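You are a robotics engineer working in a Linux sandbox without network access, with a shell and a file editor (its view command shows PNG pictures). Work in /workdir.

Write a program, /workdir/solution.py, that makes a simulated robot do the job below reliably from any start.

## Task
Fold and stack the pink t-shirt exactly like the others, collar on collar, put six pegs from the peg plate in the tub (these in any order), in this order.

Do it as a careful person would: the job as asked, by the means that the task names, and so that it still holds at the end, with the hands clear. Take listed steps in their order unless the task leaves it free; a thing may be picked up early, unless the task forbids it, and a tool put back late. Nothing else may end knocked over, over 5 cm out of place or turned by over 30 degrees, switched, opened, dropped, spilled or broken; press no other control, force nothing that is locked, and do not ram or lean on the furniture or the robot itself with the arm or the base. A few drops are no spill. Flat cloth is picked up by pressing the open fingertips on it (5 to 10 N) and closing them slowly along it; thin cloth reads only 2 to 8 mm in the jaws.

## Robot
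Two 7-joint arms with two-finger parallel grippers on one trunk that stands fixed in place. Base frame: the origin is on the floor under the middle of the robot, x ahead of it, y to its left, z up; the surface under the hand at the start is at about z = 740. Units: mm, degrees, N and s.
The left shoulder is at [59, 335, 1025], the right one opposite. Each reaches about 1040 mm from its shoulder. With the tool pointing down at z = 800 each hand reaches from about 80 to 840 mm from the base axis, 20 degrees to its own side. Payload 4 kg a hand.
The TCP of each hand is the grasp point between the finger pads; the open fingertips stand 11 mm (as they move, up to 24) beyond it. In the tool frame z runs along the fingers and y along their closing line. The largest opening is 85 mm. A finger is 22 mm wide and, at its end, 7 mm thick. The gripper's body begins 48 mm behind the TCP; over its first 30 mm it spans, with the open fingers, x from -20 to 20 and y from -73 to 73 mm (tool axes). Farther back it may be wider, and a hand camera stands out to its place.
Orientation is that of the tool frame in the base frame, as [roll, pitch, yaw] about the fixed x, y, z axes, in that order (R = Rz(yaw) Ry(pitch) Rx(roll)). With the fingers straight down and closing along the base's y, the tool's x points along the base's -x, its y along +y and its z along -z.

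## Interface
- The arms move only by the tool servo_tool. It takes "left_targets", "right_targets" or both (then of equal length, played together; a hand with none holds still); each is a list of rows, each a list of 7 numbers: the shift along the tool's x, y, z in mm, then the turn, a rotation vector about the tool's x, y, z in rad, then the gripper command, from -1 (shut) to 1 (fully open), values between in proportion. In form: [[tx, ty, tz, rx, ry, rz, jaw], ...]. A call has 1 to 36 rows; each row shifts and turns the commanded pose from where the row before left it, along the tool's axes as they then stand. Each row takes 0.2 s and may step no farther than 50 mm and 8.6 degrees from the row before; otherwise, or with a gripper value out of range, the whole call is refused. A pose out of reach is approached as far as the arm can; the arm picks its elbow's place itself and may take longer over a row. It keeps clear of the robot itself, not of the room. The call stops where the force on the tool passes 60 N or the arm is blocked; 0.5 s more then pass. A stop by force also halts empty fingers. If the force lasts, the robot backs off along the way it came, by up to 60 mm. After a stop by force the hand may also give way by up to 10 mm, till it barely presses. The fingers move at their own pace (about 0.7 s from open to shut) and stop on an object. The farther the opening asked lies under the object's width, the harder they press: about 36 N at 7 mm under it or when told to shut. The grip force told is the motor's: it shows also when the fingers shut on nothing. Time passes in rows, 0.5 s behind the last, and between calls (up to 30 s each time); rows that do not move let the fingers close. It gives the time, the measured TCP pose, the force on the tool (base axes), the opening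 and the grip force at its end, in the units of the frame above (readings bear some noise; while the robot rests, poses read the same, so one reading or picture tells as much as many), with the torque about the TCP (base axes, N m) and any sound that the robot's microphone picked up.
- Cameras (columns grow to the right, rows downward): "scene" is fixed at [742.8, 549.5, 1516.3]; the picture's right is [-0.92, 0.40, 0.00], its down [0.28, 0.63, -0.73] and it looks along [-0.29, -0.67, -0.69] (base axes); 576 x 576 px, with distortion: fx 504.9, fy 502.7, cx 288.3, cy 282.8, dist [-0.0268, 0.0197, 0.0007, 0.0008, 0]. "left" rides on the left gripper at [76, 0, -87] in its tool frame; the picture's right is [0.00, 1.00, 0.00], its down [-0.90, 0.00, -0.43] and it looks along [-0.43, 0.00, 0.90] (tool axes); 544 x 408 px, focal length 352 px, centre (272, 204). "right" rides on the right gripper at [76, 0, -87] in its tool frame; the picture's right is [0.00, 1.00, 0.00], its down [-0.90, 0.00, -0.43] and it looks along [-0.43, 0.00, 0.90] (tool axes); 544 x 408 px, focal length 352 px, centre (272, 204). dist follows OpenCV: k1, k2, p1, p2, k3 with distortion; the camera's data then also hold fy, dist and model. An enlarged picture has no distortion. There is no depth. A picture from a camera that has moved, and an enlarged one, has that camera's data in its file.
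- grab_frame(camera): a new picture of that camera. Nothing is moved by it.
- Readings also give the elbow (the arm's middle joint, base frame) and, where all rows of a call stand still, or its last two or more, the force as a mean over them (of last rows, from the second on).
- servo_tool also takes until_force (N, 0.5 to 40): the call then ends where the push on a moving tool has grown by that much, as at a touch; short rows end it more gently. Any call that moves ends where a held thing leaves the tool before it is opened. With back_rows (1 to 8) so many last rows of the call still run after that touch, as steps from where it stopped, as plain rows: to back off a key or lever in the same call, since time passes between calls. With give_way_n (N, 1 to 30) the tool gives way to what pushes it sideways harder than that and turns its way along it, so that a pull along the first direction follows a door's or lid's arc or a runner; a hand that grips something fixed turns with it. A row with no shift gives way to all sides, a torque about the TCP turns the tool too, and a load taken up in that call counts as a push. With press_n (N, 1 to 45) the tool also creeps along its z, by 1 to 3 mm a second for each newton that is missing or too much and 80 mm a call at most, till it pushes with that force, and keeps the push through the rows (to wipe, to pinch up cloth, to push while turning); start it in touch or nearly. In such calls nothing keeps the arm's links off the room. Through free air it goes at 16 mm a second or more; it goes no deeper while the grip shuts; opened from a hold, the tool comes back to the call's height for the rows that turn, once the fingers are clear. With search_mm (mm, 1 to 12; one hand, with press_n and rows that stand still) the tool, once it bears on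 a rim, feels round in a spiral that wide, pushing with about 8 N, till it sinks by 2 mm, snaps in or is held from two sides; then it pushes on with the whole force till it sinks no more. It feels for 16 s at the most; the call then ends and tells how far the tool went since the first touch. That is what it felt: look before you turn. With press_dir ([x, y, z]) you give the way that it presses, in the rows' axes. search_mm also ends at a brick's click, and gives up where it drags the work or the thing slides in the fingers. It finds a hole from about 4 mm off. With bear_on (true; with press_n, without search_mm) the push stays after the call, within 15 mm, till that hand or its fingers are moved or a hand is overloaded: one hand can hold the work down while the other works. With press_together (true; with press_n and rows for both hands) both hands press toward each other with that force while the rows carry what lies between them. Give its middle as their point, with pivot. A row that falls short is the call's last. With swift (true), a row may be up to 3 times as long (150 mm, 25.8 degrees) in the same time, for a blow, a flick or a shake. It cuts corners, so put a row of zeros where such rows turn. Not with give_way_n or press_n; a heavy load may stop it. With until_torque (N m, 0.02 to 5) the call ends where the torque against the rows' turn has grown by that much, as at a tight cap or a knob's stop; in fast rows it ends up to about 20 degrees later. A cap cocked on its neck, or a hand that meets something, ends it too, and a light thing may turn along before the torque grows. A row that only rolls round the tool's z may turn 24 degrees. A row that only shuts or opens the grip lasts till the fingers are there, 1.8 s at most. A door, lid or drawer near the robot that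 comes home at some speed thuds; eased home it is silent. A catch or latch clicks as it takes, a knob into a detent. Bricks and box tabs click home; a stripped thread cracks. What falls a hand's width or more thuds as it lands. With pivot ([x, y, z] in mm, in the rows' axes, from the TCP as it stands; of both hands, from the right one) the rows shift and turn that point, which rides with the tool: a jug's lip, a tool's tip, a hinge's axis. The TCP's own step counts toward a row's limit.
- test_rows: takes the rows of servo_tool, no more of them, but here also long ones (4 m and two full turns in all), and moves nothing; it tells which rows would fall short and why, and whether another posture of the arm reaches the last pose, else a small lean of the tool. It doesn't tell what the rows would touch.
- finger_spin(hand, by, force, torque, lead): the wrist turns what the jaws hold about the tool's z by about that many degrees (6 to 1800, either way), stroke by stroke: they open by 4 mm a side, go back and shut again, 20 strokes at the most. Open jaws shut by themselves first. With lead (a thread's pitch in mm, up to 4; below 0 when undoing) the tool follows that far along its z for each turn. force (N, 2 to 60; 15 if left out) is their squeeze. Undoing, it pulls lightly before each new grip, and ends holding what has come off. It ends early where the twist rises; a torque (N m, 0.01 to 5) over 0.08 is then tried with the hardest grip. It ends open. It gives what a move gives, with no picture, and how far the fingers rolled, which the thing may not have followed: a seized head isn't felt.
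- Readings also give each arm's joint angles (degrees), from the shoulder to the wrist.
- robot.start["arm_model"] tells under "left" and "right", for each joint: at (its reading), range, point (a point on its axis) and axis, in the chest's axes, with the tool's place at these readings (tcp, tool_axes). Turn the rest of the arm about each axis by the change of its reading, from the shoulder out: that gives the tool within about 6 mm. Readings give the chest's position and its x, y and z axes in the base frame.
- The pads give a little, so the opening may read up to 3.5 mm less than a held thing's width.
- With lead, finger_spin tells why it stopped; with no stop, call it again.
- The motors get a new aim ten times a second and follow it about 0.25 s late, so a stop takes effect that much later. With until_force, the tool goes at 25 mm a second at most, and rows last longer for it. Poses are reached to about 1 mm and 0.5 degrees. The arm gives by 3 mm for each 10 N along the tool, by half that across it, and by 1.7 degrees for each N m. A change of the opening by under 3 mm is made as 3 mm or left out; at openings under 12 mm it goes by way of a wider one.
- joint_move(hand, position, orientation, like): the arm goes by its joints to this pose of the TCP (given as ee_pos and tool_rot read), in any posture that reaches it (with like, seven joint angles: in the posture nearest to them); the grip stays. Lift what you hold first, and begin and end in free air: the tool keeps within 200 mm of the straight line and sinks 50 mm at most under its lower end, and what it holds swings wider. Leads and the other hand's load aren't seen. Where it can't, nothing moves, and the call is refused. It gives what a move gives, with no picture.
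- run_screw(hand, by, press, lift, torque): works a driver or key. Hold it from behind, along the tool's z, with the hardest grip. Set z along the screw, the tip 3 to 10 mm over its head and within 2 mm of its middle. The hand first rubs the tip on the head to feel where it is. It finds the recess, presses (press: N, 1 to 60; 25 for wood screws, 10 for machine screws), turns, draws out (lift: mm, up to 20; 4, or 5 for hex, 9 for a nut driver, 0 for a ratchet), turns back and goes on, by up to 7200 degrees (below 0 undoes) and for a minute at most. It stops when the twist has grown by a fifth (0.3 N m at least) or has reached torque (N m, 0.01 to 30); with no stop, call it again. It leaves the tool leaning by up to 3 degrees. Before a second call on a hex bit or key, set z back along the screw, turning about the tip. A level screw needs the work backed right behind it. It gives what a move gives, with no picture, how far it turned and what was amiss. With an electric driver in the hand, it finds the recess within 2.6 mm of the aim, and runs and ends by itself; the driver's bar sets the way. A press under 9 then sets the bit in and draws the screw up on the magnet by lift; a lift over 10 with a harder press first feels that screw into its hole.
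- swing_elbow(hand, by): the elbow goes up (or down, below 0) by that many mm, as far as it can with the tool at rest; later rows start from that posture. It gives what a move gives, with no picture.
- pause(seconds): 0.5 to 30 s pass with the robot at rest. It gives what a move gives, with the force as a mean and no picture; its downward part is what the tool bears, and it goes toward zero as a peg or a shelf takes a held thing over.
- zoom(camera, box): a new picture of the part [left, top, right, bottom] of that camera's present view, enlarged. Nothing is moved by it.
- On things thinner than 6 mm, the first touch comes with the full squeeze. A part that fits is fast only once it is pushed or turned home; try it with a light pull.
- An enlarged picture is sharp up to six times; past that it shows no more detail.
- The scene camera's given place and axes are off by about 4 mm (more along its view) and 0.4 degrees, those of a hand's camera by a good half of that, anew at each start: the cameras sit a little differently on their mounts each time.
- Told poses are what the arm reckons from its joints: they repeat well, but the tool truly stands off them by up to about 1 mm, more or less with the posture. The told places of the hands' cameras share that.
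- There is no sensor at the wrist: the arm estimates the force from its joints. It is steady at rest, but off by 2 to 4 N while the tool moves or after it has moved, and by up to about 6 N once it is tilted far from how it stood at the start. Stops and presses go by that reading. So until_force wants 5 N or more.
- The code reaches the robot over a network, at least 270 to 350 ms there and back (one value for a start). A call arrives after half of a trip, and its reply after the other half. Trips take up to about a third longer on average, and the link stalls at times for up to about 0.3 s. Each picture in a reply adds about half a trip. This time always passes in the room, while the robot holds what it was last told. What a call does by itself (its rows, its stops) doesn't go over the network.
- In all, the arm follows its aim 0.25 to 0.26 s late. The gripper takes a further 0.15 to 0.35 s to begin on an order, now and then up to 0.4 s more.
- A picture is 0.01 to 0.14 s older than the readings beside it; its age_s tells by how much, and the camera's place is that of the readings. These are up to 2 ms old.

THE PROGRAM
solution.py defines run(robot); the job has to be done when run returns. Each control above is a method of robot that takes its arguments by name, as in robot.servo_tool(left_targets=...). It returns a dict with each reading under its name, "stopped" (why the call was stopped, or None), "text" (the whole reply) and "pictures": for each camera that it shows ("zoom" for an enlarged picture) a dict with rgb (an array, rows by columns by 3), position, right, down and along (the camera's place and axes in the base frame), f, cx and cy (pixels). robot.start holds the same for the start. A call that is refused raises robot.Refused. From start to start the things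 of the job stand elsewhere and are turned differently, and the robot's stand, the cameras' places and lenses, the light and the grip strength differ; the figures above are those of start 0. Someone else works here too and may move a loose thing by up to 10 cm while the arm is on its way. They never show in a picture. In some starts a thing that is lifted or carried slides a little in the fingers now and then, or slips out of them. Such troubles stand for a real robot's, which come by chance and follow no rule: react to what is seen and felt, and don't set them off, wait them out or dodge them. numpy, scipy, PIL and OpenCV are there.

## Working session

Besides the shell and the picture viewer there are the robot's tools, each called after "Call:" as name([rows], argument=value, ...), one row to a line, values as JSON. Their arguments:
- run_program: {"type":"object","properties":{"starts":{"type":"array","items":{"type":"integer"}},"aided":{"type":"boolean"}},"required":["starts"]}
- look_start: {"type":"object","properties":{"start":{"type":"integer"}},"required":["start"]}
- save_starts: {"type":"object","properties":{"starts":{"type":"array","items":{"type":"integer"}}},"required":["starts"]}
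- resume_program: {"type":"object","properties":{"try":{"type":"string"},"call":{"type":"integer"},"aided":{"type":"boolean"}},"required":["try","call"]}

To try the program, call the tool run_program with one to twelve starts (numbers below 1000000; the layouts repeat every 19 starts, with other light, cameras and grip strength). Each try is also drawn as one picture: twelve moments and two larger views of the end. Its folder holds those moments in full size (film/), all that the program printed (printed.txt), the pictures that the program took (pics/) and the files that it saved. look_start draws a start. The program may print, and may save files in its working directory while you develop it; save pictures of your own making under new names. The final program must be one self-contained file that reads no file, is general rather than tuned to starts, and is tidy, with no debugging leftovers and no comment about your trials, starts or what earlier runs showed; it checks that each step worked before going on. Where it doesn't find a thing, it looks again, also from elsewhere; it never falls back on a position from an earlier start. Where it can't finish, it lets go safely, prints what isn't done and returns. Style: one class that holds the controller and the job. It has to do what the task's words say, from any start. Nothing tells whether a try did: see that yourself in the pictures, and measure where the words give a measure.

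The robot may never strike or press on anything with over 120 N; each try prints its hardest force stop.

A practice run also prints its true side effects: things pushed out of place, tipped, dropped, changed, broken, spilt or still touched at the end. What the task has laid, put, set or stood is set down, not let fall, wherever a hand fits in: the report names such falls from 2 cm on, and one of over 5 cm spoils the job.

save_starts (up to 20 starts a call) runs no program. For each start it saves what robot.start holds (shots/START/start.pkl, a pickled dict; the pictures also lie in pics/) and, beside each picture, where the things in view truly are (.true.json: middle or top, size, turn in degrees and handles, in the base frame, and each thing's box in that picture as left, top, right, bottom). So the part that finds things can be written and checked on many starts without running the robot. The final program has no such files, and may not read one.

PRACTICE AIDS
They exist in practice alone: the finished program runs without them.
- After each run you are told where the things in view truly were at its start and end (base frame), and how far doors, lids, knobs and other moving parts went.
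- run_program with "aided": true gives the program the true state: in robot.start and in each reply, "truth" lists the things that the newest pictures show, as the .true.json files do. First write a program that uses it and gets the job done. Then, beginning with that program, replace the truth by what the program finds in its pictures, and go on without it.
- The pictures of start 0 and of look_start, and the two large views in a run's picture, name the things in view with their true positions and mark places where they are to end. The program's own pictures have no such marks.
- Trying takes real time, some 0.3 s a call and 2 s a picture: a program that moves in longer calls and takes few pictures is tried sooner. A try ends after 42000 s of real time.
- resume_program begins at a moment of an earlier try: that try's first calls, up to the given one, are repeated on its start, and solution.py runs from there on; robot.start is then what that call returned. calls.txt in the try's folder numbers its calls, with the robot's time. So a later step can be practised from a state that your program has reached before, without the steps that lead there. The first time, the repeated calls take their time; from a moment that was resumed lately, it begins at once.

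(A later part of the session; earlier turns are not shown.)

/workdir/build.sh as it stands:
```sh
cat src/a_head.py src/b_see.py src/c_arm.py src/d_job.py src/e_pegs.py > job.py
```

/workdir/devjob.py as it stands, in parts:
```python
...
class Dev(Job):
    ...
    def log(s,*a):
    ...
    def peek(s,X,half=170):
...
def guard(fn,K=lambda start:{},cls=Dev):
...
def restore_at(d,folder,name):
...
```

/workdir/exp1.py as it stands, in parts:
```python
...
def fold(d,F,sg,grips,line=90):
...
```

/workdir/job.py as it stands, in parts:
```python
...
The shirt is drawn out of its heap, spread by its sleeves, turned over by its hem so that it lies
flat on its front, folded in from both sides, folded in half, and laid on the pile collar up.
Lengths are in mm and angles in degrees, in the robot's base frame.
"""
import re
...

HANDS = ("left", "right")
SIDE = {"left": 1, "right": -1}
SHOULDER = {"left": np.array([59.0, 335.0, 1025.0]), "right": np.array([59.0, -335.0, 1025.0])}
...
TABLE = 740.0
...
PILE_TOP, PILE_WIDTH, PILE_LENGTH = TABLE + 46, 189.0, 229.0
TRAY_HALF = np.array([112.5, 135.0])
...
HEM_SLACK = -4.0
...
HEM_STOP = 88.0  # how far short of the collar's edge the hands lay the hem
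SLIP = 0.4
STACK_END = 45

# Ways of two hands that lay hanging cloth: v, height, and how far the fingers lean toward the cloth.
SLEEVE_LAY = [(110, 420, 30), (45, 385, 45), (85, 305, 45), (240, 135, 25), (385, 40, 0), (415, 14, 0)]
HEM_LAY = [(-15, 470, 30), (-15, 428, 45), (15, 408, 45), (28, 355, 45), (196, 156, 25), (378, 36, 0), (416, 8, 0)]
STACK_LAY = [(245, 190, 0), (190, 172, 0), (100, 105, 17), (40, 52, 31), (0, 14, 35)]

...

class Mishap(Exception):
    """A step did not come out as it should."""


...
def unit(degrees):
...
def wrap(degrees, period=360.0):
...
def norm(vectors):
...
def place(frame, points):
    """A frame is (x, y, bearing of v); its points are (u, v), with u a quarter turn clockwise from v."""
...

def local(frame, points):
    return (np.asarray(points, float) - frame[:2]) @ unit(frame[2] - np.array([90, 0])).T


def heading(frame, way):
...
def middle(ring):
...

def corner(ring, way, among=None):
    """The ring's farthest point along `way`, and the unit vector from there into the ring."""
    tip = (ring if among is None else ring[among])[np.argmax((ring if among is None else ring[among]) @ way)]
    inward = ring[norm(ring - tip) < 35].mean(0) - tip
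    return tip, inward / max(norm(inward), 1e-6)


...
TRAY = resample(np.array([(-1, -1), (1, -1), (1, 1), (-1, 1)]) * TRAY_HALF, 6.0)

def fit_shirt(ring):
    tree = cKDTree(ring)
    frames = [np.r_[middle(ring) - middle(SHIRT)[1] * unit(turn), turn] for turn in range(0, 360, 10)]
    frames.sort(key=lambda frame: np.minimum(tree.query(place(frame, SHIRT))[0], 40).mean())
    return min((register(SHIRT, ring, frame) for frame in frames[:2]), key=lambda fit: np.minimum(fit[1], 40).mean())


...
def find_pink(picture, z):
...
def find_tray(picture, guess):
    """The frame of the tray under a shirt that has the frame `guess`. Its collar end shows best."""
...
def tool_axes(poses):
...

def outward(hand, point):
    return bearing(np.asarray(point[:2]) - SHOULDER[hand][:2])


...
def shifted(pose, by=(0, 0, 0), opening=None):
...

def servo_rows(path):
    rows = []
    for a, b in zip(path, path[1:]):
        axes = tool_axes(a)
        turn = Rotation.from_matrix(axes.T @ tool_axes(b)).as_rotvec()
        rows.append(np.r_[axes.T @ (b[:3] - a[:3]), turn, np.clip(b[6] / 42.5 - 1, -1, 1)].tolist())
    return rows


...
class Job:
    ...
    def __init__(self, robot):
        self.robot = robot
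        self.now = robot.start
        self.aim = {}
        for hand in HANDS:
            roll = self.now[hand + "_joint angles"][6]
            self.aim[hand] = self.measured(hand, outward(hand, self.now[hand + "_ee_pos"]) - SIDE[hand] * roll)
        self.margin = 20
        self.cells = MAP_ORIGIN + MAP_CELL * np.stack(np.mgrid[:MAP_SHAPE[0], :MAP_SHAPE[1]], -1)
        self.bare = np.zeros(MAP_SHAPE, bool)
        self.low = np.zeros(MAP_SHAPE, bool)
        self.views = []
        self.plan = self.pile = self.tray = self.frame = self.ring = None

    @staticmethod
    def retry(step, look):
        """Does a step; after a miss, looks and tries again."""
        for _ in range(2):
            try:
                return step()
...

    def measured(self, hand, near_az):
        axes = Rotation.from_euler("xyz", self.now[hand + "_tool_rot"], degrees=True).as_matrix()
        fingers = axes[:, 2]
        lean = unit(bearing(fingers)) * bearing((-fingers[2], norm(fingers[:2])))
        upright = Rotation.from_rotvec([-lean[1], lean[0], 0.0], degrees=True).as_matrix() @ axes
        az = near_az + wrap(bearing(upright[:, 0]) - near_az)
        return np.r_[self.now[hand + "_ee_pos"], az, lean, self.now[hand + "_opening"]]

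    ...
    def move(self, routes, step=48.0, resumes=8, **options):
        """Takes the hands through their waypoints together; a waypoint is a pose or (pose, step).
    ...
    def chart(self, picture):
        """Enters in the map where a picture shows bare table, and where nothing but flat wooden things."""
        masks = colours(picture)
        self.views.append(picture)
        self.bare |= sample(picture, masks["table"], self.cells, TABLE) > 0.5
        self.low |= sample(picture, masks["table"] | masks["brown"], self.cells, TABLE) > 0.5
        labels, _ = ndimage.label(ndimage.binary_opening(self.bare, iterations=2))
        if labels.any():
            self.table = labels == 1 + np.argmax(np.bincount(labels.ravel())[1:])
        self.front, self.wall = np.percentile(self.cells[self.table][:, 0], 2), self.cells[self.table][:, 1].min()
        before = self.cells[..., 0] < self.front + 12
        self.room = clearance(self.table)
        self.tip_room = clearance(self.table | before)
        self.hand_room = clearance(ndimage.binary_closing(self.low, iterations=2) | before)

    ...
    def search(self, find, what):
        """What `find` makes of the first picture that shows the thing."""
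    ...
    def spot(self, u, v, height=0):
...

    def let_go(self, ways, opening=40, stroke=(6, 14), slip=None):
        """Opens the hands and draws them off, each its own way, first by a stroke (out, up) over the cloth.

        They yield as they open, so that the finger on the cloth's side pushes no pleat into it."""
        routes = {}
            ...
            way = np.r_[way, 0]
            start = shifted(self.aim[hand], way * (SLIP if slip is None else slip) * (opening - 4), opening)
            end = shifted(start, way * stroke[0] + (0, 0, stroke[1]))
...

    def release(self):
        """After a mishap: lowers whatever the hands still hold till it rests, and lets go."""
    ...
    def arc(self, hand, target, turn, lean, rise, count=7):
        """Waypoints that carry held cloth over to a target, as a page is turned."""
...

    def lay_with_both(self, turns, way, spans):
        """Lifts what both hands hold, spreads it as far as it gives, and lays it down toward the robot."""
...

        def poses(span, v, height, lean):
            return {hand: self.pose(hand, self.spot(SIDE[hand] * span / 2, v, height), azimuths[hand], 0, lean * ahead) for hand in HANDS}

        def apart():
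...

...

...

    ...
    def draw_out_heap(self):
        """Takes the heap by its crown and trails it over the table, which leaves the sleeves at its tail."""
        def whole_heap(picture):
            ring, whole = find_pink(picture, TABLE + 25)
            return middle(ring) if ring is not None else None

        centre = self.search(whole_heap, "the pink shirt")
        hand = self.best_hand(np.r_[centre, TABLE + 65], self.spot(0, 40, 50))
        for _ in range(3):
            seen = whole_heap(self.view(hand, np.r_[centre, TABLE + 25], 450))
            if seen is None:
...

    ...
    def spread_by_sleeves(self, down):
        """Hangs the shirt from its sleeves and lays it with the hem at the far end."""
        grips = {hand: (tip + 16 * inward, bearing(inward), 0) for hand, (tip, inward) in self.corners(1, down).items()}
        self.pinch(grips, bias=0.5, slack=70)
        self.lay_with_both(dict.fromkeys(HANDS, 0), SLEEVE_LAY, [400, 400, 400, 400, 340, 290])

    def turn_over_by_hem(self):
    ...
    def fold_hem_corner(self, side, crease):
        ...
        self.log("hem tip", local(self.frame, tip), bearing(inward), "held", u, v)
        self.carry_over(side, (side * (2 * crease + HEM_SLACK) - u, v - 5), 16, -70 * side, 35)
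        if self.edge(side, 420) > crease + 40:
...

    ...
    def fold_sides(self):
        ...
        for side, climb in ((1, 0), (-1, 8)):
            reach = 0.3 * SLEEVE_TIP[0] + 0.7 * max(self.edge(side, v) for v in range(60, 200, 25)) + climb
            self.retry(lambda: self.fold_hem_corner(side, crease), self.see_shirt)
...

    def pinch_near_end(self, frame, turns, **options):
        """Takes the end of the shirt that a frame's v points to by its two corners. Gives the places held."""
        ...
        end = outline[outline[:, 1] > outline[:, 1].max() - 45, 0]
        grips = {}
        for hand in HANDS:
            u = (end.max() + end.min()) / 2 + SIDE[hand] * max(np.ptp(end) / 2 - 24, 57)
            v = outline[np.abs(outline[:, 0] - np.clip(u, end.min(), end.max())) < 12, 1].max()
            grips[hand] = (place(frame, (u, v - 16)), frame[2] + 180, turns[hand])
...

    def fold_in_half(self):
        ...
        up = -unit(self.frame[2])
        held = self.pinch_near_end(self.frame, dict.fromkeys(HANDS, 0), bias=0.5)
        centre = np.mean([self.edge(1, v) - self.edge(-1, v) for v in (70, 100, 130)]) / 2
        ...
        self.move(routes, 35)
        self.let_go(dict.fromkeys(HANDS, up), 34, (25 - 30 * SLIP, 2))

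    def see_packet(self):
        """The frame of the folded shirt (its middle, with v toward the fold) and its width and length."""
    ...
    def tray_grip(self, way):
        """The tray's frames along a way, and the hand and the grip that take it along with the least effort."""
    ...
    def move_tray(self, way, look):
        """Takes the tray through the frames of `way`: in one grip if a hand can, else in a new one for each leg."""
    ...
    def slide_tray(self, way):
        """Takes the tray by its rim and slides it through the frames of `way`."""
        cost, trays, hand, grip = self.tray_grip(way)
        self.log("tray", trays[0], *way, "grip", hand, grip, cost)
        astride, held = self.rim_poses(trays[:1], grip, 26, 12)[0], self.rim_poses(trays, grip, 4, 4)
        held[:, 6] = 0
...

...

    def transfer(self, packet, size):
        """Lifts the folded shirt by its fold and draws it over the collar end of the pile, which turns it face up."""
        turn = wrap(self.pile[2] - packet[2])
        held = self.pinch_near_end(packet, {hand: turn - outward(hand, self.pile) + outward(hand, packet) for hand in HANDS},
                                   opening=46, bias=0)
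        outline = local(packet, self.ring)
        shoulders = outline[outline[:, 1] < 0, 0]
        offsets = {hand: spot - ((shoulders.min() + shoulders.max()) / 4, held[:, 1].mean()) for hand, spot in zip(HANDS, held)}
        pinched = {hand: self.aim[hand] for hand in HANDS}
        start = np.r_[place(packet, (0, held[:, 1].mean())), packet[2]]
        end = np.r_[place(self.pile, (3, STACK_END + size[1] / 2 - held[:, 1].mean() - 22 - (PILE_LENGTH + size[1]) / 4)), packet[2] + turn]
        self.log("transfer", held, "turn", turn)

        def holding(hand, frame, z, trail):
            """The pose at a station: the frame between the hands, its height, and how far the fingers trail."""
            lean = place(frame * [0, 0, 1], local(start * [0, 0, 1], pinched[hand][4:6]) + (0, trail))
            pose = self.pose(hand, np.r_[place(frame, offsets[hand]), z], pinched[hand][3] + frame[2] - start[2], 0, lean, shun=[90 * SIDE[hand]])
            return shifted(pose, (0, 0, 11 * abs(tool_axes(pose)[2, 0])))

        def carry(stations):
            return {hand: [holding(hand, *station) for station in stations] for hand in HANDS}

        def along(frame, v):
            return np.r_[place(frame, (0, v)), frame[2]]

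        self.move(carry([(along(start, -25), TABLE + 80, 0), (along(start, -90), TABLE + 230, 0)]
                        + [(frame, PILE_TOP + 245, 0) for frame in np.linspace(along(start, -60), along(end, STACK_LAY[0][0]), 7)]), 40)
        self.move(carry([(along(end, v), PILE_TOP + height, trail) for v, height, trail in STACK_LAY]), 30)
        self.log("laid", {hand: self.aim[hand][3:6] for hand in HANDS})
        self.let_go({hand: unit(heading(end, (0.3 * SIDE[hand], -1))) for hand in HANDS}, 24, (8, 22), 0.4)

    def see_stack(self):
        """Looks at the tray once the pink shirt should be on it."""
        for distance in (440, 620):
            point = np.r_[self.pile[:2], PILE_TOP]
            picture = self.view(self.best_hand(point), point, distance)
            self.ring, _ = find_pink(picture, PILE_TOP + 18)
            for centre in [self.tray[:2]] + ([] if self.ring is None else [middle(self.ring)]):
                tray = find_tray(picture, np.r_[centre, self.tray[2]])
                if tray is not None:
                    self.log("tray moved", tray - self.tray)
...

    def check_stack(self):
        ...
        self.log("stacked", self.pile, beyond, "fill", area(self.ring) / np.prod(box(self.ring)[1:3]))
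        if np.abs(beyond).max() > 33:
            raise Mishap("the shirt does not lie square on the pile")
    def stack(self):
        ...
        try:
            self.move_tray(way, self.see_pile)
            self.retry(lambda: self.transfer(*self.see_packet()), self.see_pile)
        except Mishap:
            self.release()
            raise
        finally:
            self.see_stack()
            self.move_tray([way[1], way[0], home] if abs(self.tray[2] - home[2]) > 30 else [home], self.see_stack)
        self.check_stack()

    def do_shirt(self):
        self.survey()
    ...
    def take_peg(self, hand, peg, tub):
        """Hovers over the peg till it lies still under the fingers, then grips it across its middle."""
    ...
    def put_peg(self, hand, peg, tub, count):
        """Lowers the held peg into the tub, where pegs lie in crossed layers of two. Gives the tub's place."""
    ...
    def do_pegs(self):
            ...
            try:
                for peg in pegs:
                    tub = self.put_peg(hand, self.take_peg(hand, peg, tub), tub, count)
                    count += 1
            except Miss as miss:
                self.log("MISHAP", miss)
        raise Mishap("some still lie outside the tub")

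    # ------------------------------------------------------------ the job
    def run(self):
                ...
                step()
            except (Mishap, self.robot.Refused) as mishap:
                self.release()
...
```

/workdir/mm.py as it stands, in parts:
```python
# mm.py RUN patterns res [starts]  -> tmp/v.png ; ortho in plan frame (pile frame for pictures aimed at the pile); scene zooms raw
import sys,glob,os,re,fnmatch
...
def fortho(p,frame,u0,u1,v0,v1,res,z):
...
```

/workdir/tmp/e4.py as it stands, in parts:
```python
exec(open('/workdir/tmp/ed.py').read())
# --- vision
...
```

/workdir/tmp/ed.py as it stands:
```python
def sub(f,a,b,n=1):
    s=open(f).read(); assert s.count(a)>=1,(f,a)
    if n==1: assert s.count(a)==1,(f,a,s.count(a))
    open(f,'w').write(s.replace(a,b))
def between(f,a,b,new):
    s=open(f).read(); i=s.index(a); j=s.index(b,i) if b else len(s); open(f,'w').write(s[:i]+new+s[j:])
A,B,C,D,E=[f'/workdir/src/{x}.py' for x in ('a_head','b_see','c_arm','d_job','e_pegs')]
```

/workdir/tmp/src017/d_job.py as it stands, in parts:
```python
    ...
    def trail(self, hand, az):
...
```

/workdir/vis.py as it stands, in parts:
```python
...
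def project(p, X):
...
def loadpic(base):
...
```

```bash
cd /workdir && cp -r src tmp/src025 && python3 - <<'EOF'
exec(open('tmp/ed.py').read())
sub(A,'''SLIP = 0.4
STACK_END = 45
''','''FOLD_GAIN = 13.0  # how far the fold moves on over the pile as the hands let go of it
''')
sub(A,'STACK_LAY = [(245, 190, 0), (190, 172, 0),','STACK_LAY = [(250, 205, 0), (200, 184, 0),')
sub(D,'stroke=(6, 14), slip=None):','stroke=(6, 14)):')
sub(D,'way * (SLIP if slip is None else slip) * (opening - 4)','way * 0.4 * (opening - 4)')
sub(D,'(25 - 30 * SLIP, 2)','(13, 2)')
# hem into reach
sub(D,'def lay_with_both(self, turns, way, spans):','def lay_with_both(self, turns, way, spans, shift=(0, 0)):')
sub(D,'''            return {hand: self.pose(hand, self.spot(SIDE[hand] * span / 2, v, height), azimuths[hand], 0, lean * ahead) for hand in HANDS}
''','''            points = {hand: self.spot(SIDE[hand] * span / 2 + shift[0], v + shift[1], height) for hand in HANDS}
            return {hand: self.pose(hand, points[hand], azimuths[hand], 0, lean * ahead) for hand in HANDS}
''')
sub(D,'''        """Hangs the shirt from its sleeves and lays it with the hem at the far end."""
''','''        """Hangs the shirt from its sleeves and lays it with the hem at the far end, but in easy reach of both hands."""
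''')
sub(D,'''        self.lay_with_both(dict.fromkeys(HANDS, 0), SLEEVE_LAY, [400, 400, 400, 400, 340, 290])
''','''        short = [np.clip(norm(self.spot(SIDE[hand] * 140, 90)[:2] - SHOULDER[hand][:2]) - 865, 0, 45) for hand in HANDS]
        shift = (0.7 * (short[0] - short[1]), max(short))
        self.lay_with_both(dict.fromkeys(HANDS, 0), SLEEVE_LAY, [400, 400, 400, 400, 340, 290], shift)
''')
sub(D,'def pinch_near_end(','def pinch_end(')
sub(D,'self.pinch_near_end(self.frame','self.pinch_end(self.frame')
sub(D,'''        grips = {}
        for hand in HANDS:
            u = (end.max() + end.min()) / 2 + SIDE[hand] * max(np.ptp(end) / 2 - 24, 57)
''','''        leftward, grips = np.sign(unit(frame[2] - 90)[1]), {}
        for hand in HANDS:
            u = (end.max() + end.min()) / 2 + leftward * SIDE[hand] * max(np.ptp(end) / 2 - 24, 57)
''')
between(D,'    def transfer(self, packet, size):','    def see_stack(self):','''    def transfer(self, packet, size):
        """Lifts the folded shirt by its fold and draws it over the collar end of the pile, which turns it face up."""
        turn = wrap(self.pile[2] - packet[2])
        twists = {hand: turn - outward(hand, self.pile) + outward(hand, packet) for hand in HANDS}
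        held = self.pinch_end(packet, twists, opening=46, bias=0)
        outline, line = local(packet, self.ring), held[:, 1].mean()
        shoulders = outline[outline[:, 1] < 0, 0]
        offsets = dict(zip(HANDS, held - ((shoulders.min() + shoulders.max()) / 4, line)))
        pinched = dict(self.aim)
        start = np.r_[place(packet, (0, line)), packet[2]]
        end = np.r_[place(self.pile, (0, FOLD_GAIN + size[1] / 2 - line - (PILE_LENGTH + size[1]) / 4)), packet[2] + turn]
        self.log("transfer", held, "turn", turn)

        def holding(hand, frame, z, trail):
            """The pose at a station: the frame between the hands, its height, and how far the fingers trail.

            The hand that grips nearer to the fold stands higher while the shirt hangs, and farther on once it lies."""
            u, nearer = offsets[hand]
            ahead, above = nearer * unit(90 - 90 * trail / STACK_LAY[-1][2])
            lean = place(frame * [0, 0, 1], local(start * [0, 0, 1], pinched[hand][4:6]) + (0, trail))
            az = pinched[hand][3] + frame[2] - start[2]
            pose = self.pose(hand, np.r_[place(frame, (u, -ahead)), z + above], az, 0, lean, shun=[90 * SIDE[hand]])
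            return shifted(pose, (0, 0, 11 * abs(tool_axes(pose)[2, 0])))

        def carry(stations):
            return {hand: [holding(hand, *station) for station in stations] for hand in HANDS}

        def along(frame, v):
            return np.r_[place(frame, (0, v)), frame[2]]

        self.move(carry([(along(start, -25), TABLE + 80, 0), (along(start, -90), TABLE + 230, 0)]
                        + [(frame, PILE_TOP + 245, 0) for frame in np.linspace(along(start, -60), along(end, STACK_LAY[0][0]), 7)]), 40)
        self.move(carry([(along(end, v), PILE_TOP + height, trail) for v, height, trail in STACK_LAY]), 30)
        self.log("laid", {hand: self.aim[hand][3:6] for hand in HANDS})
        self.leave_stack()

    def leave_stack(self):
        self.let_go({hand: unit(heading(self.pile, (0.3 * SIDE[hand], -1))) for hand in HANDS}, 24, (8, 22))

    def draw_onto_pile(self):
        """If the shirt came to lie short of the pile's far edge, draws it there by its fold."""
        far = self.pile + (0, 0, 180)
        if self.ring is None or not 20 < PILE_LENGTH / 2 - local(far, self.ring)[:, 1].max() < 120:
            return
        held = self.pinch_end(far, dict.fromkeys(HANDS, 0), opening=46, bias=0, level=PILE_TOP)
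        self.log("draw", held)
        routes = {}
        for hand, u in zip(HANDS, held[:, 0] - held[:, 0].mean()):
            end = np.r_[place(far, (u, PILE_LENGTH / 2 - 16 - FOLD_GAIN)), PILE_TOP + 20]
            routes[hand] = self.arc(hand, end, 0, self.aim[hand][4:6] + 25 * unit(self.pile[2]), 0.4, 4)
        self.move(routes, 20)
        self.leave_stack()
        self.see_stack()

''')
sub(D,'''        try:
            self.move_tray(way, self.see_pile)
            self.retry(lambda: self.transfer(*self.see_packet()), self.see_pile)
        except Mishap:
            self.release()
            raise
        finally:
            self.see_stack()
''','''        try:
            self.move_tray(way, self.see_pile)
            self.retry(lambda: self.transfer(*self.see_packet()), self.see_pile)
            self.see_stack()
            self.retry(self.draw_onto_pile, self.see_stack)
        except Mishap:
            self.release()
            self.see_stack()
            raise
        finally:
''')
EOF
sh build.sh; grep -n "pinch_near_end\|SLIP\|STACK_END" job.py; grep -n "transfer\|PIC p2[5-7]" runs/025_start272/log.txt | cut -c1-90; sed -n '192,202p' runs/025_start272/calls.txt | cut -c1-120
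```

```text
234:189 PIC p25_stack 
237:192 PIC p26_stack 
240:193 4415 t527.2 se stack.transfer.pinch_nea.pinch |l 559 -395 846 F -1 1 -1 o46.1 J 42
241:194 4437 t530.6 se stack.transfer.pinch_nea.pinch |l 558 -395 783 F 0 0 0 o46.1 J 41 -
242:195 4658 t539.1 se stack.transfer.pinch_nea.pinch |l 563 -394 772 F 1 3 8 o8.3 J 41 -3
243:> transfer [[58 93] [-66 97]] turn -3
244:196 4763 t545.1 se stack.transfer       |l 249 -507 1055 F -1 0 -2 o8.0 J 72 -19 20 -6
245:197 4865 t549.3 se stack.transfer       |l 495 -452 820 F 0 0 -2 o7.7 J 36 -58 1 53 |r
247:198 4906 t551.3 se stack.transfer.let_go |l 514 -442 892 F 1 0 -1 o23.7 J 33 -60 -1 53
250:201 PIC p27_stack 
192 521.9 s grab_frame
193 527.2 s servo_tool
194 530.6 s servo_tool
195 539.1 s servo_tool
196 545.1 s servo_tool
197 549.3 s servo_tool
198 551.3 s servo_tool
199 553.1 s servo_tool
200 558.6 s servo_tool
201 558.9 s grab_frame
202 560.4 s servo_tool
```

```bash
cd /workdir && cp solution.py tmp/solution025.py && cat > solution.py <<'EOF'
import sys; sys.path.insert(0,'/workdir'); from devjob import *
OLD=True
class D2(Dev):
    def move(s,routes,step=48.0,resumes=8,**o):
        r=routes.get('left')
        if step==30 and isinstance(r,list) and len(r)==5 and resumes==8:
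            for a,b in((0,2),(2,3),(3,5)):
                Dev.move(s,{h:routes[h][a:b] for h in HANDS},step); s.peek(np.r_[s.pile[:2]-(60,0),PILE_TOP+30],220)
            return True
        return Dev.move(s,routes,step,resumes,**o)
def go(d):
    L=restore_at(d,'025_start272','p26_stack'); P=pickle.load(open('/workdir/runs/025_start272/p25_stack.pkl','rb'))
    d.tray=find_tray(P['pic'],d.pile); d.log('tray',d.tray,d.pile)
    home=np.array([586,-812,-16.]); way=list(np.array([[468,-708,-16],[468,-708,-170],[432,-552,-170.]]))
    d.transfer(*d.see_packet()); d.see_stack(); d.peek(np.r_[d.pile[:2]-(60,0),PILE_TOP+30],220)
    d.retry(d.draw_onto_pile,d.see_stack); d.peek(np.r_[d.pile[:2]-(60,0),PILE_TOP+30],220)
    d.check_stack()
    d.move_tray([way[1]],d.see_stack)
run=guard(go,lambda s:{'FOLD_GAIN':23,'STACK_LAY':[(245, 190, 0), (190, 172, 0), (100, 105, 17), (40, 52, 31), (0, 14, 35)]} if OLD else {},D2)
EOF
python3 - <<'EOF'
import sys,glob; sys.path.insert(0,'/workdir')
from mm import *
f=sorted(glob.glob('runs/025_start272/pics/*scene*.png')); print(f[:3])
p=loadpic(f[0][:-4]) if f else None
if p: print(p['position'],project(p,[372,-552,810]))
EOF
```

```text
['runs/025_start272/pics/000_scene.png']
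[741.8, -696.9, 1496.0] [ 54.39988002 510.45933658]
```

```bash
cd /workdir && sed -i "s/Dev.move(s,{h:routes\[h\]\[a:b\] for h in HANDS},step); /Dev.move(s,{h:routes[h][a:b] for h in HANDS},step); s.picture('left'); /" solution.py && grep -n "picture" solution.py
```

```text
8:                Dev.move(s,{h:routes[h][a:b] for h in HANDS},step); s.picture('left'); s.peek(np.r_[s.pile[:2]-(60,0),PILE_TOP+30],220)
```

Call:
resume_program(try="025_start272", call=192)

```text
start 272: the program ran to its end; ended at 616 s after 45 calls; force stops 0; side effects: clothes tray was pushed out of place; picture: runs/026_start272/film.png
truly, at the start (base frame, mm): pink t-shirt middle [934.0, -156.0, 772.0], its own corners (two of the hem, then the upper outer ends) [[1012.0, -140.0, 741.0], [941.0, -158.0, 741.0], [872.0, -64.0, 741.0], [999.0, -224.0, 741.0]], the middle of its top edge [848.0, -145.0, 745.0], 21% lying open; peg middle [468.0, -137.0, 752.0], turned -1.0 degrees; tub top [741.0, -193.0, 744.0], turned -13.0 degrees; peg middle [461.0, -213.0, 752.0], turned -5.0 degrees; peg middle [456.0, -174.0, 752.0], turned 173.0 degrees; peg middle [475.0, -62.0, 752.0], turned -8.0 degrees; peg middle [470.0, -23.0, 752.0], turned 178.0 degrees; peg middle [463.0, -99.0, 752.0], turned 175.0 degrees; grooved post middle [700.0, 165.0, 829.0], turned -90.0 degrees; grooved post middle [700.0, 215.0, 829.0], turned -90.0 degrees; top frame middle [500.0, 170.0, 745.0], turned -90.0 degrees; corner knob middle [620.0, 160.0, 752.0], turned -90.0 degrees; corner knob middle [620.0, 215.0, 752.0], turned -90.0 degrees; grooved post middle [700.0, 265.0, 829.0], turned -90.0 degrees; corner knob middle [620.0, 270.0, 752.0], turned -90.0 degrees;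 peg plate middle [465.0, -118.0, 745.0], turned 175.0 degrees
truly, at the end (base frame, mm): pink t-shirt middle [464.0, -701.0, 801.0], its own corners (two of the hem, then the upper outer ends) [[422.0, -719.0, 793.0], [425.0, -641.0, 800.0], [405.0, -747.0, 803.0], [392.0, -691.0, 793.0]], the middle of its top edge [342.0, -735.0, 769.0], 29% lying open; peg middle [468.0, -137.0, 752.0], turned -1.0 degrees; tub top [741.0, -193.0, 744.0], turned -13.0 degrees; peg middle [461.0, -213.0, 752.0], turned -5.0 degrees; peg middle [456.0, -174.0, 752.0], turned 173.0 degrees; peg middle [475.0, -62.0, 752.0], turned -8.0 degrees; peg middle [470.0, -23.0, 752.0], turned 178.0 degrees; peg middle [463.0, -99.0, 752.0], turned 175.0 degrees; folded blue t-shirt middle [471.0, -699.0, 775.0], turned 102.0 degrees; folded yellow t-shirt middle [460.0, -711.0, 754.0], turned 99.0 degrees; clothes tray middle [467.0, -704.0, 746.0], turned 101.0 degrees; top frame middle [500.0, 170.0, 745.0], turned -90.0 degrees; grooved post middle [700.0, 265.0, 829.0], turned -90.0 degrees; grooved post middle [700.0, 215.0, 829.0], turned -90.0 degrees; grooved post middle [700.0, 165.0, 829.0], turned -90.0 degrees; corner knob middle [620.0, 270.0, 752.0], turned -90.0 degrees
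```

```bash
cd /workdir && grep -E "^> |RELEASE|Mis|Error" runs/026_start272/log.txt | cut -c1-150; python3 - <<'EOF'
import sys,glob; sys.path.insert(0,'/workdir')
from mm import *
fs=sorted(glob.glob('runs/026_start272/p*.pkl')); print([f[18:] for f in fs])
ims=[]
for f in fs[1:]:
    a=pickle.load(open(f,'rb'))['pic']['rgb'][:,:,::-1]
    if a.shape[:2]==(576,576) and pickle.load(open(f,'rb'))['pic']['f']<600: continue
    im=cv2.resize(a,(int(300*a.shape[1]/a.shape[0]),300),interpolation=cv2.INTER_AREA); im=np.pad(im,((0,0),(0,400-im.shape[1]),(0,0))); cv2.putText(im,f[18:],(2,12),0,.4,(0,255,255),1); ims.append(im)
while len(ims)%4: ims.append(ims[0]*0)
cv2.imwrite('tmp/v.png',np.vstack([np.hstack(ims[i:i+4]) for i in range(0,len(ims),4)]))
EOF
```

```text
> K {}
> tray [427 -553 -170] [433 -548 -168]
> packet [669 -442 197] [187 229] in frame [-91 7] [110 236]
> touch {l[-73 12 -40] r[-73 0.00 -0.00]} 28
> transfer [[61 93] [-64 98]] turn -5
> laid {l[-78 -10 -60] r[-78 -34 -7]}
> tray moved [14 -2 2]
> touch {l[-77 10 -41] r[-77 0.00 -0.00]} 27
> draw [[-60 68] [57 63]]
> tray moved [4 1.38 0.40]
> stacked [450 -548 -166] [[0.44 -17] [-0.38 25]] fill 0.89
> tray [444 -554 -168] [468 -708 -170] grip right [-78 90 0 -12] 3
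> tray moved [-4 3 0.54]
['p00_see_packet.pkl', 'p01_transfer.pkl', 'p02_transfer.pkl', 'p03_transfer.pkl', 'p04_transfer.pkl', 'p05_transfer.pkl', 'p06_transfer.pkl', 'p07_see_stack.pkl', 'p08_dev.pkl', 'p09_draw_onto_pile.pkl', 'p10_dev.pkl', 'p11_move_tray.pkl']
```

View /workdir/tmp/v.png

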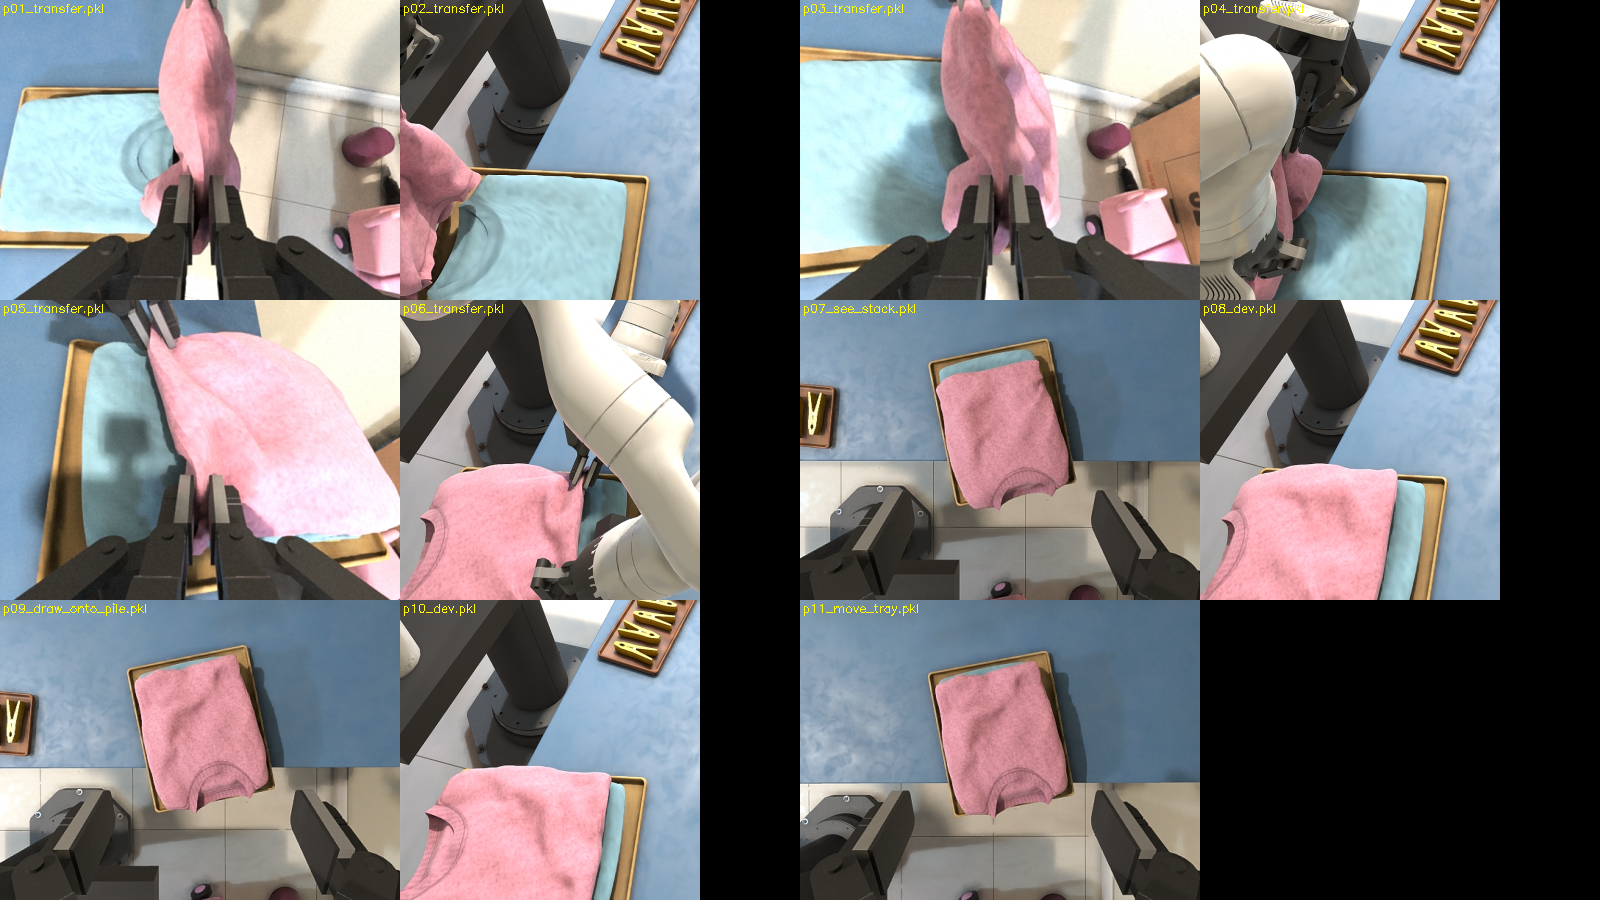

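```bash
cd /workdir && grep "transfer.pinch" runs/026_start272/log.txt | cut -c1-170; python3 - <<'EOF'
import sys,glob; sys.path.insert(0,'/workdir')
from mm import *
from job import *
ims=[]
for n in ('p01_transfer','p00_see_packet'):
    p=pickle.load(open(f'runs/026_start272/{n}.pkl','rb'))['pic']; im=cv2.resize(p['rgb'][:,:,::-1],None,fx=1.4,fy=1.4)
    for fr,c in (((427,-553,-170),(0,255,0)),((441,-555,-168),(0,0,255))):
        for q in project(p,np.c_[place(np.array(fr,float),TRAY),np.full(len(TRAY),751)]):
            if np.isfinite(q).all(): cv2.circle(im,tuple((q*1.4).astype(int)),1,c,-1)
    ims.append(im)
cv2.imwrite('tmp/v.png',np.hstack(ims))
EOF
```

```text
  4   14 t530.5 se transfer.pinch_end.pinch |l 557 -397 848 F -1 0 -2 o46.1 J 42 -28 13 22 |r 593 -530 846 F 1 0 0 o46.4 J -21 0 0 -53 
  5   36 t533.9 se transfer.pinch_end.pinch |l 557 -397 785 F -1 0 0 o46.1 J 42 -29 13 24 |r 594 -531 783 F 0 -1 3 o46.4 J -20 0 0 -52 
  6  227 t542.3 se transfer.pinch_end.pinch |l 561 -395 773 F 0 2 9 o7.7 J 42 -29 14 24 |r 594 -534 776 F -7 -2 23 o7.0 J -21 -1 1 -53 
```

View /workdir/tmp/v.png

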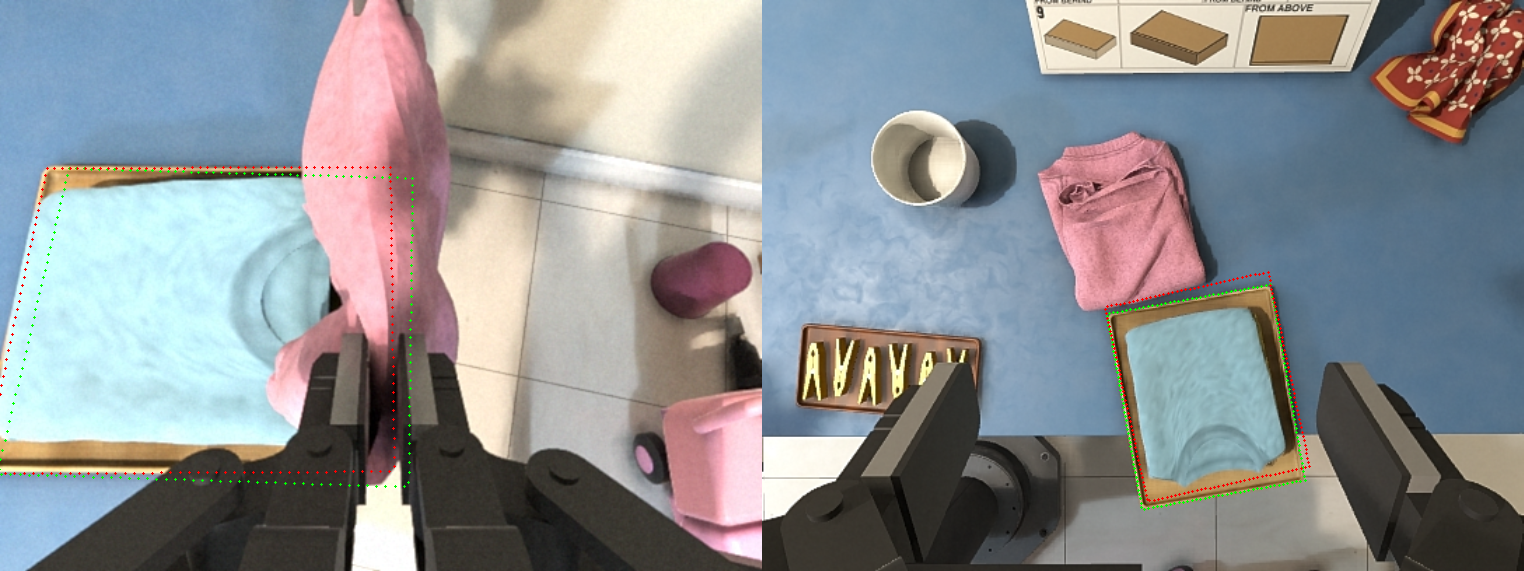

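```bash
cd /workdir && python3 - <<'EOF'
exec(open('tmp/ed.py').read())
sub(A,'STACK_LAY = [(250, 205, 0), (200, 184, 0),','STACK_LAY = [(250, 190, 0), (195, 172, 0),')
sub(D,'''        held = self.pinch_end(packet, twists, opening=46, bias=0)
''','''        self.tip_room = np.minimum(self.tip_room, (np.abs(local(self.tray, self.cells)) - TRAY_HALF).max(-1) + 6)
        held = self.pinch_end(packet, twists, opening=46, bias=0)
''')
EOF
sh build.sh; sed -i 's/^OLD=True/OLD=False/; s/,D2)$/)/; /d.move_tray/d' solution.py; tail -4 solution.py
```

```text
    d.transfer(*d.see_packet()); d.see_stack(); d.peek(np.r_[d.pile[:2]-(60,0),PILE_TOP+30],220)
    d.retry(d.draw_onto_pile,d.see_stack); d.peek(np.r_[d.pile[:2]-(60,0),PILE_TOP+30],220)
    d.check_stack()
run=guard(go,lambda s:{'FOLD_GAIN':23,'STACK_LAY':[(245, 190, 0), (190, 172, 0), (100, 105, 17), (40, 52, 31), (0, 14, 35)]} if OLD else {})
```

Call:
resume_program(try="025_start272", call=192)

```text
start 272: the program ran to its end; ended at 566 s after 16 calls; force stops 0; side effects: clothes tray was pushed out of place; picture: runs/027_start272/film.png
truly, at the start (base frame, mm): pink t-shirt middle [934.0, -156.0, 772.0], its own corners (two of the hem, then the upper outer ends) [[1012.0, -140.0, 741.0], [941.0, -158.0, 741.0], [872.0, -64.0, 741.0], [999.0, -224.0, 741.0]], the middle of its top edge [848.0, -145.0, 745.0], 21% lying open; peg middle [468.0, -137.0, 752.0], turned -1.0 degrees; tub top [741.0, -193.0, 744.0], turned -13.0 degrees; peg middle [461.0, -213.0, 752.0], turned -5.0 degrees; peg middle [456.0, -174.0, 752.0], turned 173.0 degrees; peg middle [475.0, -62.0, 752.0], turned -8.0 degrees; peg middle [470.0, -23.0, 752.0], turned 178.0 degrees; peg middle [463.0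, -99.0, 752.0], turned 175.0 degrees; grooved post middle [700.0, 165.0, 829.0], turned -90.0 degrees; grooved post middle [700.0, 215.0, 829.0], turned -90.0 degrees; top frame middle [500.0, 170.0, 745.0], turned -90.0 degrees; corner knob middle [620.0, 160.0, 752.0], turned -90.0 degrees; corner knob middle [620.0, 215.0, 752.0], turned -90.0 degrees; grooved post middle [700.0, 265.0, 829.0], turned -90.0 degrees; corner knob middle [620.0, 270.0, 752.0], turned -90.0 degrees; peg plate middle [465.0, -118.0, 745.0], turned 175.0 degrees
truly, at the end (base frame, mm): pink t-shirt middle [440.0, -553.0, 802.0], its own corners (two of the hem, then the upper outer ends) [[397.0, -577.0, 789.0], [383.0, -504.0, 801.0], [391.0, -608.0, 808.0], [367.0, -548.0, 798.0]], the middle of its top edge [315.0, -599.0, 780.0], 29% lying open; peg middle [468.0, -137.0, 752.0], turned -1.0 degrees; tub top [741.0, -193.0, 744.0], turned -13.0 degrees; peg middle [461.0, -213.0, 752.0], turned -5.0 degrees; peg middle [456.0, -174.0, 752.0], turned 173.0 degrees; peg middle [475.0, -62.0, 752.0], turned -8.0 degrees; peg middle [470.0, -23.0, 752.0], turned 178.0 degrees; peg middle [463.0, -99.0, 752.0], turned 175.0 degrees; folded blue t-shirt middle [435.0, -546.0, 775.0], turned 101.0 degrees; clothes tray middle [430.0, -552.0, 746.0], turned 100.0 degrees; top frame middle [500.0, 170.0, 745.0], turned -90.0 degrees; grooved post middle [700.0, 265.0, 829.0], turned -90.0 degrees; grooved post middle [700.0, 215.0, 829.0], turned -90.0 degrees; grooved post middle [700.0, 165.0, 829.0], turned -90.0 degrees; corner knob middle [620.0, 270.0, 752.0], turned -90.0 degrees; corner knob middle [620.0, 215.0, 752.0], turned -90.0 degrees
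```

```bash
cd /workdir && grep -E "^> |RELEASE|Mis|Error|pinch_end" runs/027_start272/log.txt | cut -c1-170; python3 - <<'EOF'
import sys,glob; sys.path.insert(0,'/workdir')
from mm import *
fs=sorted(glob.glob('runs/027_start272/p*.pkl')); D=[pickle.load(open(f,'rb')) for f in fs]
st=[d for d in D if 'see_stack' in d['stage']][-1]
a=fortho(st['pic'],st['pile']+[0,0,180],-160,160,-160,160,0.8,804); cv2.rectangle(a,(82,57),(318,343),(0,255,0),1)
cv2.imwrite('tmp/v.png',np.hstack([a,cv2.resize(D[-1]['pic']['rgb'][:,:,::-1],(400,400),interpolation=cv2.INTER_AREA)]))
EOF
```

```text
> K {}
> tray [427 -553 -170] [433 -548 -168]
> packet [669 -441 196] [188 228] in frame [-91 7] [110 236]
> touch {l[-74 11 -40] r[-74 0.00 -0.00]} 46
  4   15 t530.9 se transfer.pinch_end.pinch |l 570 -393 848 F 0 0 -2 o46.1 J 42 -27 8 27 |r 599 -529 846 F 0 -2 -1 o46.4 J -20 0 0 -54 
  5   40 t534.3 se transfer.pinch_end.pinch |l 570 -393 785 F 0 1 0 o46.1 J 42 -27 8 29 |r 599 -529 783 F 0 -1 0 o46.4 J -20 0 0 -53 
  6  254 t543.5 se transfer.pinch_end.pinch |l 573 -394 772 F 0 2 8 o9.6 J 41 -28 8 30 |r 604 -529 772 F 0 2 16 o9.0 J -21 -1 1 -54 
> transfer [[59 81] [-65 91]] turn -4
> laid {l[-78 -10 -60] r[-78 -34 -7]}
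> tray moved [0.30 -0.60 -0.01]
> stacked [433 -549 -168] [[10 -3] [-5 23]] fill 0.90
```

View /workdir/tmp/v.png

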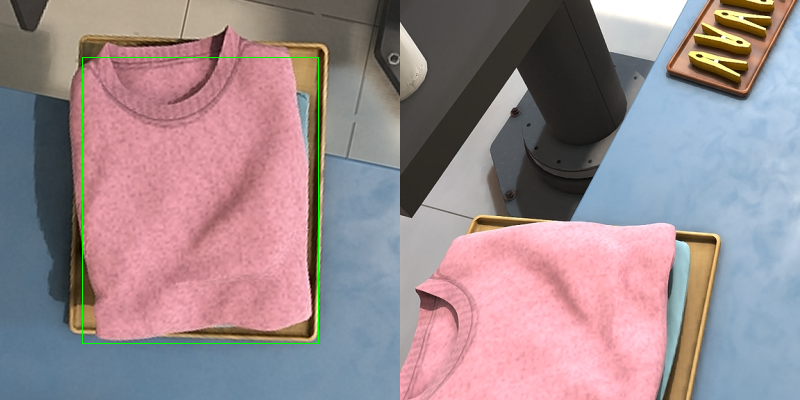

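```bash
cd /workdir && python3 - <<'EOF'
exec(open('tmp/ed.py').read())
between(A,'HANDS = ("left", "right")','class Mishap(Exception):','''# The robot.
HANDS = ("left", "right")
SIDE = {"left": 1, "right": -1}
SHOULDER = {"left": np.array([59.0, 335.0, 1025.0]), "right": np.array([59.0, -335.0, 1025.0])}
UPPER_ARM, FOREARM, WRIST_TO_TCP, TCP_TO_TIP = 421.0, 314.0, 310.0, 24.2
# The bulk of a hand as balls (x, y, z, radius) in the tool frame.
HAND_BALLS = np.array([(80, 0, -90, 28), (0, 0, -80, 42), (0, 0, -180, 50), (0, 0, -310, 60), (0, 42, -45, 24), (0, -42, -45, 24)])
EMPTY = 1.2  # shut jaws that read less than this hold nothing

# Heights and sizes of the things. Their places are taken from pictures.
TABLE = 740.0
HEAP_TOP = TABLE + 111
PILE_TOP, PILE_WIDTH, PILE_LENGTH = TABLE + 46, 189.0, 229.0
TRAY_HALF = np.array([112.5, 135.0])
TUB_FLOOR, TUB_RIM, TUB_RADIUS = TABLE + 4, TABLE + 75, 58.0
PEGS, PEG_FOOT, PEG_HEIGHT = 6, TABLE + 4, 16.0
PEG_GRIP, PEG_HELD = 11.0, 13.5  # the opening asked for a peg, and the least that is read with one in the jaws

# Half the outline of the flat shirt: u across from its middle, v down from the collar.
HALF_SHIRT = np.array([(0, 13), (51, 0), (62, 13), (135, 44), (247, 114), (198, 195), (162, 185), (162, 437), (0, 437)], float)
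SHIRT_LENGTH, SHIRT_WIDTH, SLEEVE_REACH = 437.0, 324.0, 240.0

# The folds.
CREASE = 88.0  # how far from the shirt's middle its sides are folded in
SLEEVE_PULL = 22.0  # how far a sleeve is drawn toward the collar, which keeps the side seam taut
HEM_STOP = 88.0  # how far short of the collar's edge the hands lay the hem
FOLD_GAIN = 13.0  # how far the fold moves on over the pile as the hands let go of it

# Ways of two hands that lay hanging cloth: v, height, and how far the fingers lean toward the cloth.
SLEEVE_LAY = [(110, 420, 30), (45, 385, 45), (85, 305, 45), (240, 135, 25), (385, 40, 0), (415, 14, 0)]
HEM_LAY = [(-15, 470, 30), (-15, 428, 45), (15, 408, 45), (28, 355, 45), (196, 156, 25), (378, 36, 0), (416, 8, 0)]
STACK_LAY = [(250, 190, 0), (195, 172, 0), (100, 105, 17), (40, 52, 31), (0, 14, 35)]

# The grid on which the table is mapped.
MAP_ORIGIN, MAP_CELL, MAP_SHAPE = np.array([60.0, -1500.0]), 4.0, (290, 750)


''')
sub(A,'''flat on its front, folded in from both sides, folded in half, and laid on the pile collar up.
''','''flat on its front, folded in from both sides, folded in half, and laid on the pile collar up.
For that last step the pile's tray is slid within reach of both hands, and afterwards put back.
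''')
sub(D,'SLEEVE_TIP[0]','SLEEVE_REACH')
sub(D,'(2 * crease + HEM_SLACK)','(2 * crease - 4)')
sub(B,'''    tip = (ring if among is None else ring[among])[np.argmax((ring if among is None else ring[among]) @ way)]
''','''    tip = ring[among][np.argmax(ring[among] @ way)]
''') if 'among is None' in open(B).read() else sub(A,'''    tip = (ring if among is None else ring[among])[np.argmax((ring if among is None else ring[among]) @ way)]
''','''    tip = ring[among][np.argmax(ring[among] @ way)]
''')
sub(A,'def corner(ring, way, among=None):','def corner(ring, way, among=slice(None)):')
sub(A,'''def fit_shirt(ring):
''','''def fit_shirt(ring):
    """The frame of a flat shirt with this outline, and the misfit of each point of its model."""
''')
sub(A,'''def local(frame, points):
''','''def local(frame, points):
    """The inverse of `place`."""
''')
sub(C,'''        self.views = []
        self.plan = self.pile = self.tray = self.frame = self.ring = None
''','''        self.views = []
        # From the map: the table's cells, front edge and right end, and the room at each cell for cloth, fingertips and hands.
        self.table = self.front = self.wall = self.room = self.tip_room = self.hand_room = None
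        # Frames: where the flat shirt should lie, where it does lie, the pile, and its tray.
        self.plan = self.frame = self.pile = self.tray = None
        self.ring = None  # the pink shirt's outline as last seen
        self.folder = None  # the hand that folds the sides
''')
sub(C,'''        self.aim = {}
''','''        self.aim = {}  # the pose that each hand was last told to take
''')
sub(C,'''        self.margin = 20
''','''        self.margin = 20  # how far a hand that pinches cloth keeps from tall things
''')
sub(C,'''        if labels.any():
            self.table = labels == 1 + np.argmax(np.bincount(labels.ravel())[1:])
''','''        if not labels.any():
            raise Mishap("the table was not found")
        self.table = labels == 1 + np.argmax(np.bincount(labels.ravel())[1:])
''')
sub(C,'''def servo_rows(path):
''','''def servo_rows(path):
    """The rows for servo_tool that lead from each pose of a path to the next."""
''')
sub(C,'''def outward(hand, point):
''','''def outward(hand, point):
    """The bearing from a hand's shoulder to a point."""
''')
sub(C,'''    def measured(self, hand, near_az):
''','''    def measured(self, hand, near_az):
        """The pose that the hand reads, its azimuth within half a turn of `near_az`."""
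''')
sub(D,'''        def whole_heap(picture):
            ring, whole = find_pink(picture, TABLE + 25)
            return middle(ring) if ring is not None else None

        centre = self.search(whole_heap, "the pink shirt")
''','''        def find_heap(picture):
            ring, _ = find_pink(picture, TABLE + 25)
            return None if ring is None else middle(ring)

        centre = self.search(find_heap, "the pink shirt")
''')
sub(D,'seen = whole_heap(','seen = find_heap(')
sub(D,'''        cost, trays, hand, grip = self.tray_grip(way)
        self.log("tray", trays[0], *way, "grip", hand, grip, cost)
''','''        _, trays, hand, grip = self.tray_grip(way)
        self.log("tray", trays[0], *way, "grip", hand, grip)
''')
sub(D,'np.abs(beyond).max() > 33','np.abs(beyond).max() > 25')
sub(E,'''            try:
                for peg in pegs:
                    tub = self.put_peg(hand, self.take_peg(hand, peg, tub), tub, count)
                    count += 1
            except Miss as miss:
                self.log("MISHAP", miss)
''','''            with suppress(Miss):
                for peg in pegs:
                    tub = self.put_peg(hand, self.take_peg(hand, peg, tub), tub, count)
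                    count += 1
''')
sub(E,'except (Mishap, self.robot.Refused) as mishap:','except Exception as mishap:')
EOF
sh build.sh; grep -n "find_pink(" job.py; python3 -m pyflakes job.py 2>&1 | head; awk '{ if (length($0)>140) n++ } END {print n" lines >140"}' job.py; awk '{ if (length($0)>130) n++ } END {print n" lines >130"}' job.py;  awk '{ if (length($0)>120) n++ } END {print n" lines >120"}' job.py
```

```text
198:def find_pink(picture, z):
604:        self.ring, _ = find_pink(self.view_patch(), TABLE + 6)
724:            ring, _ = find_pink(picture, TABLE + 25)
1049:            self.ring, _ = find_pink(picture, PILE_TOP + 18)
python3.13: No module named pyflakes
4 lines >140
15 lines >130
37 lines >120
```

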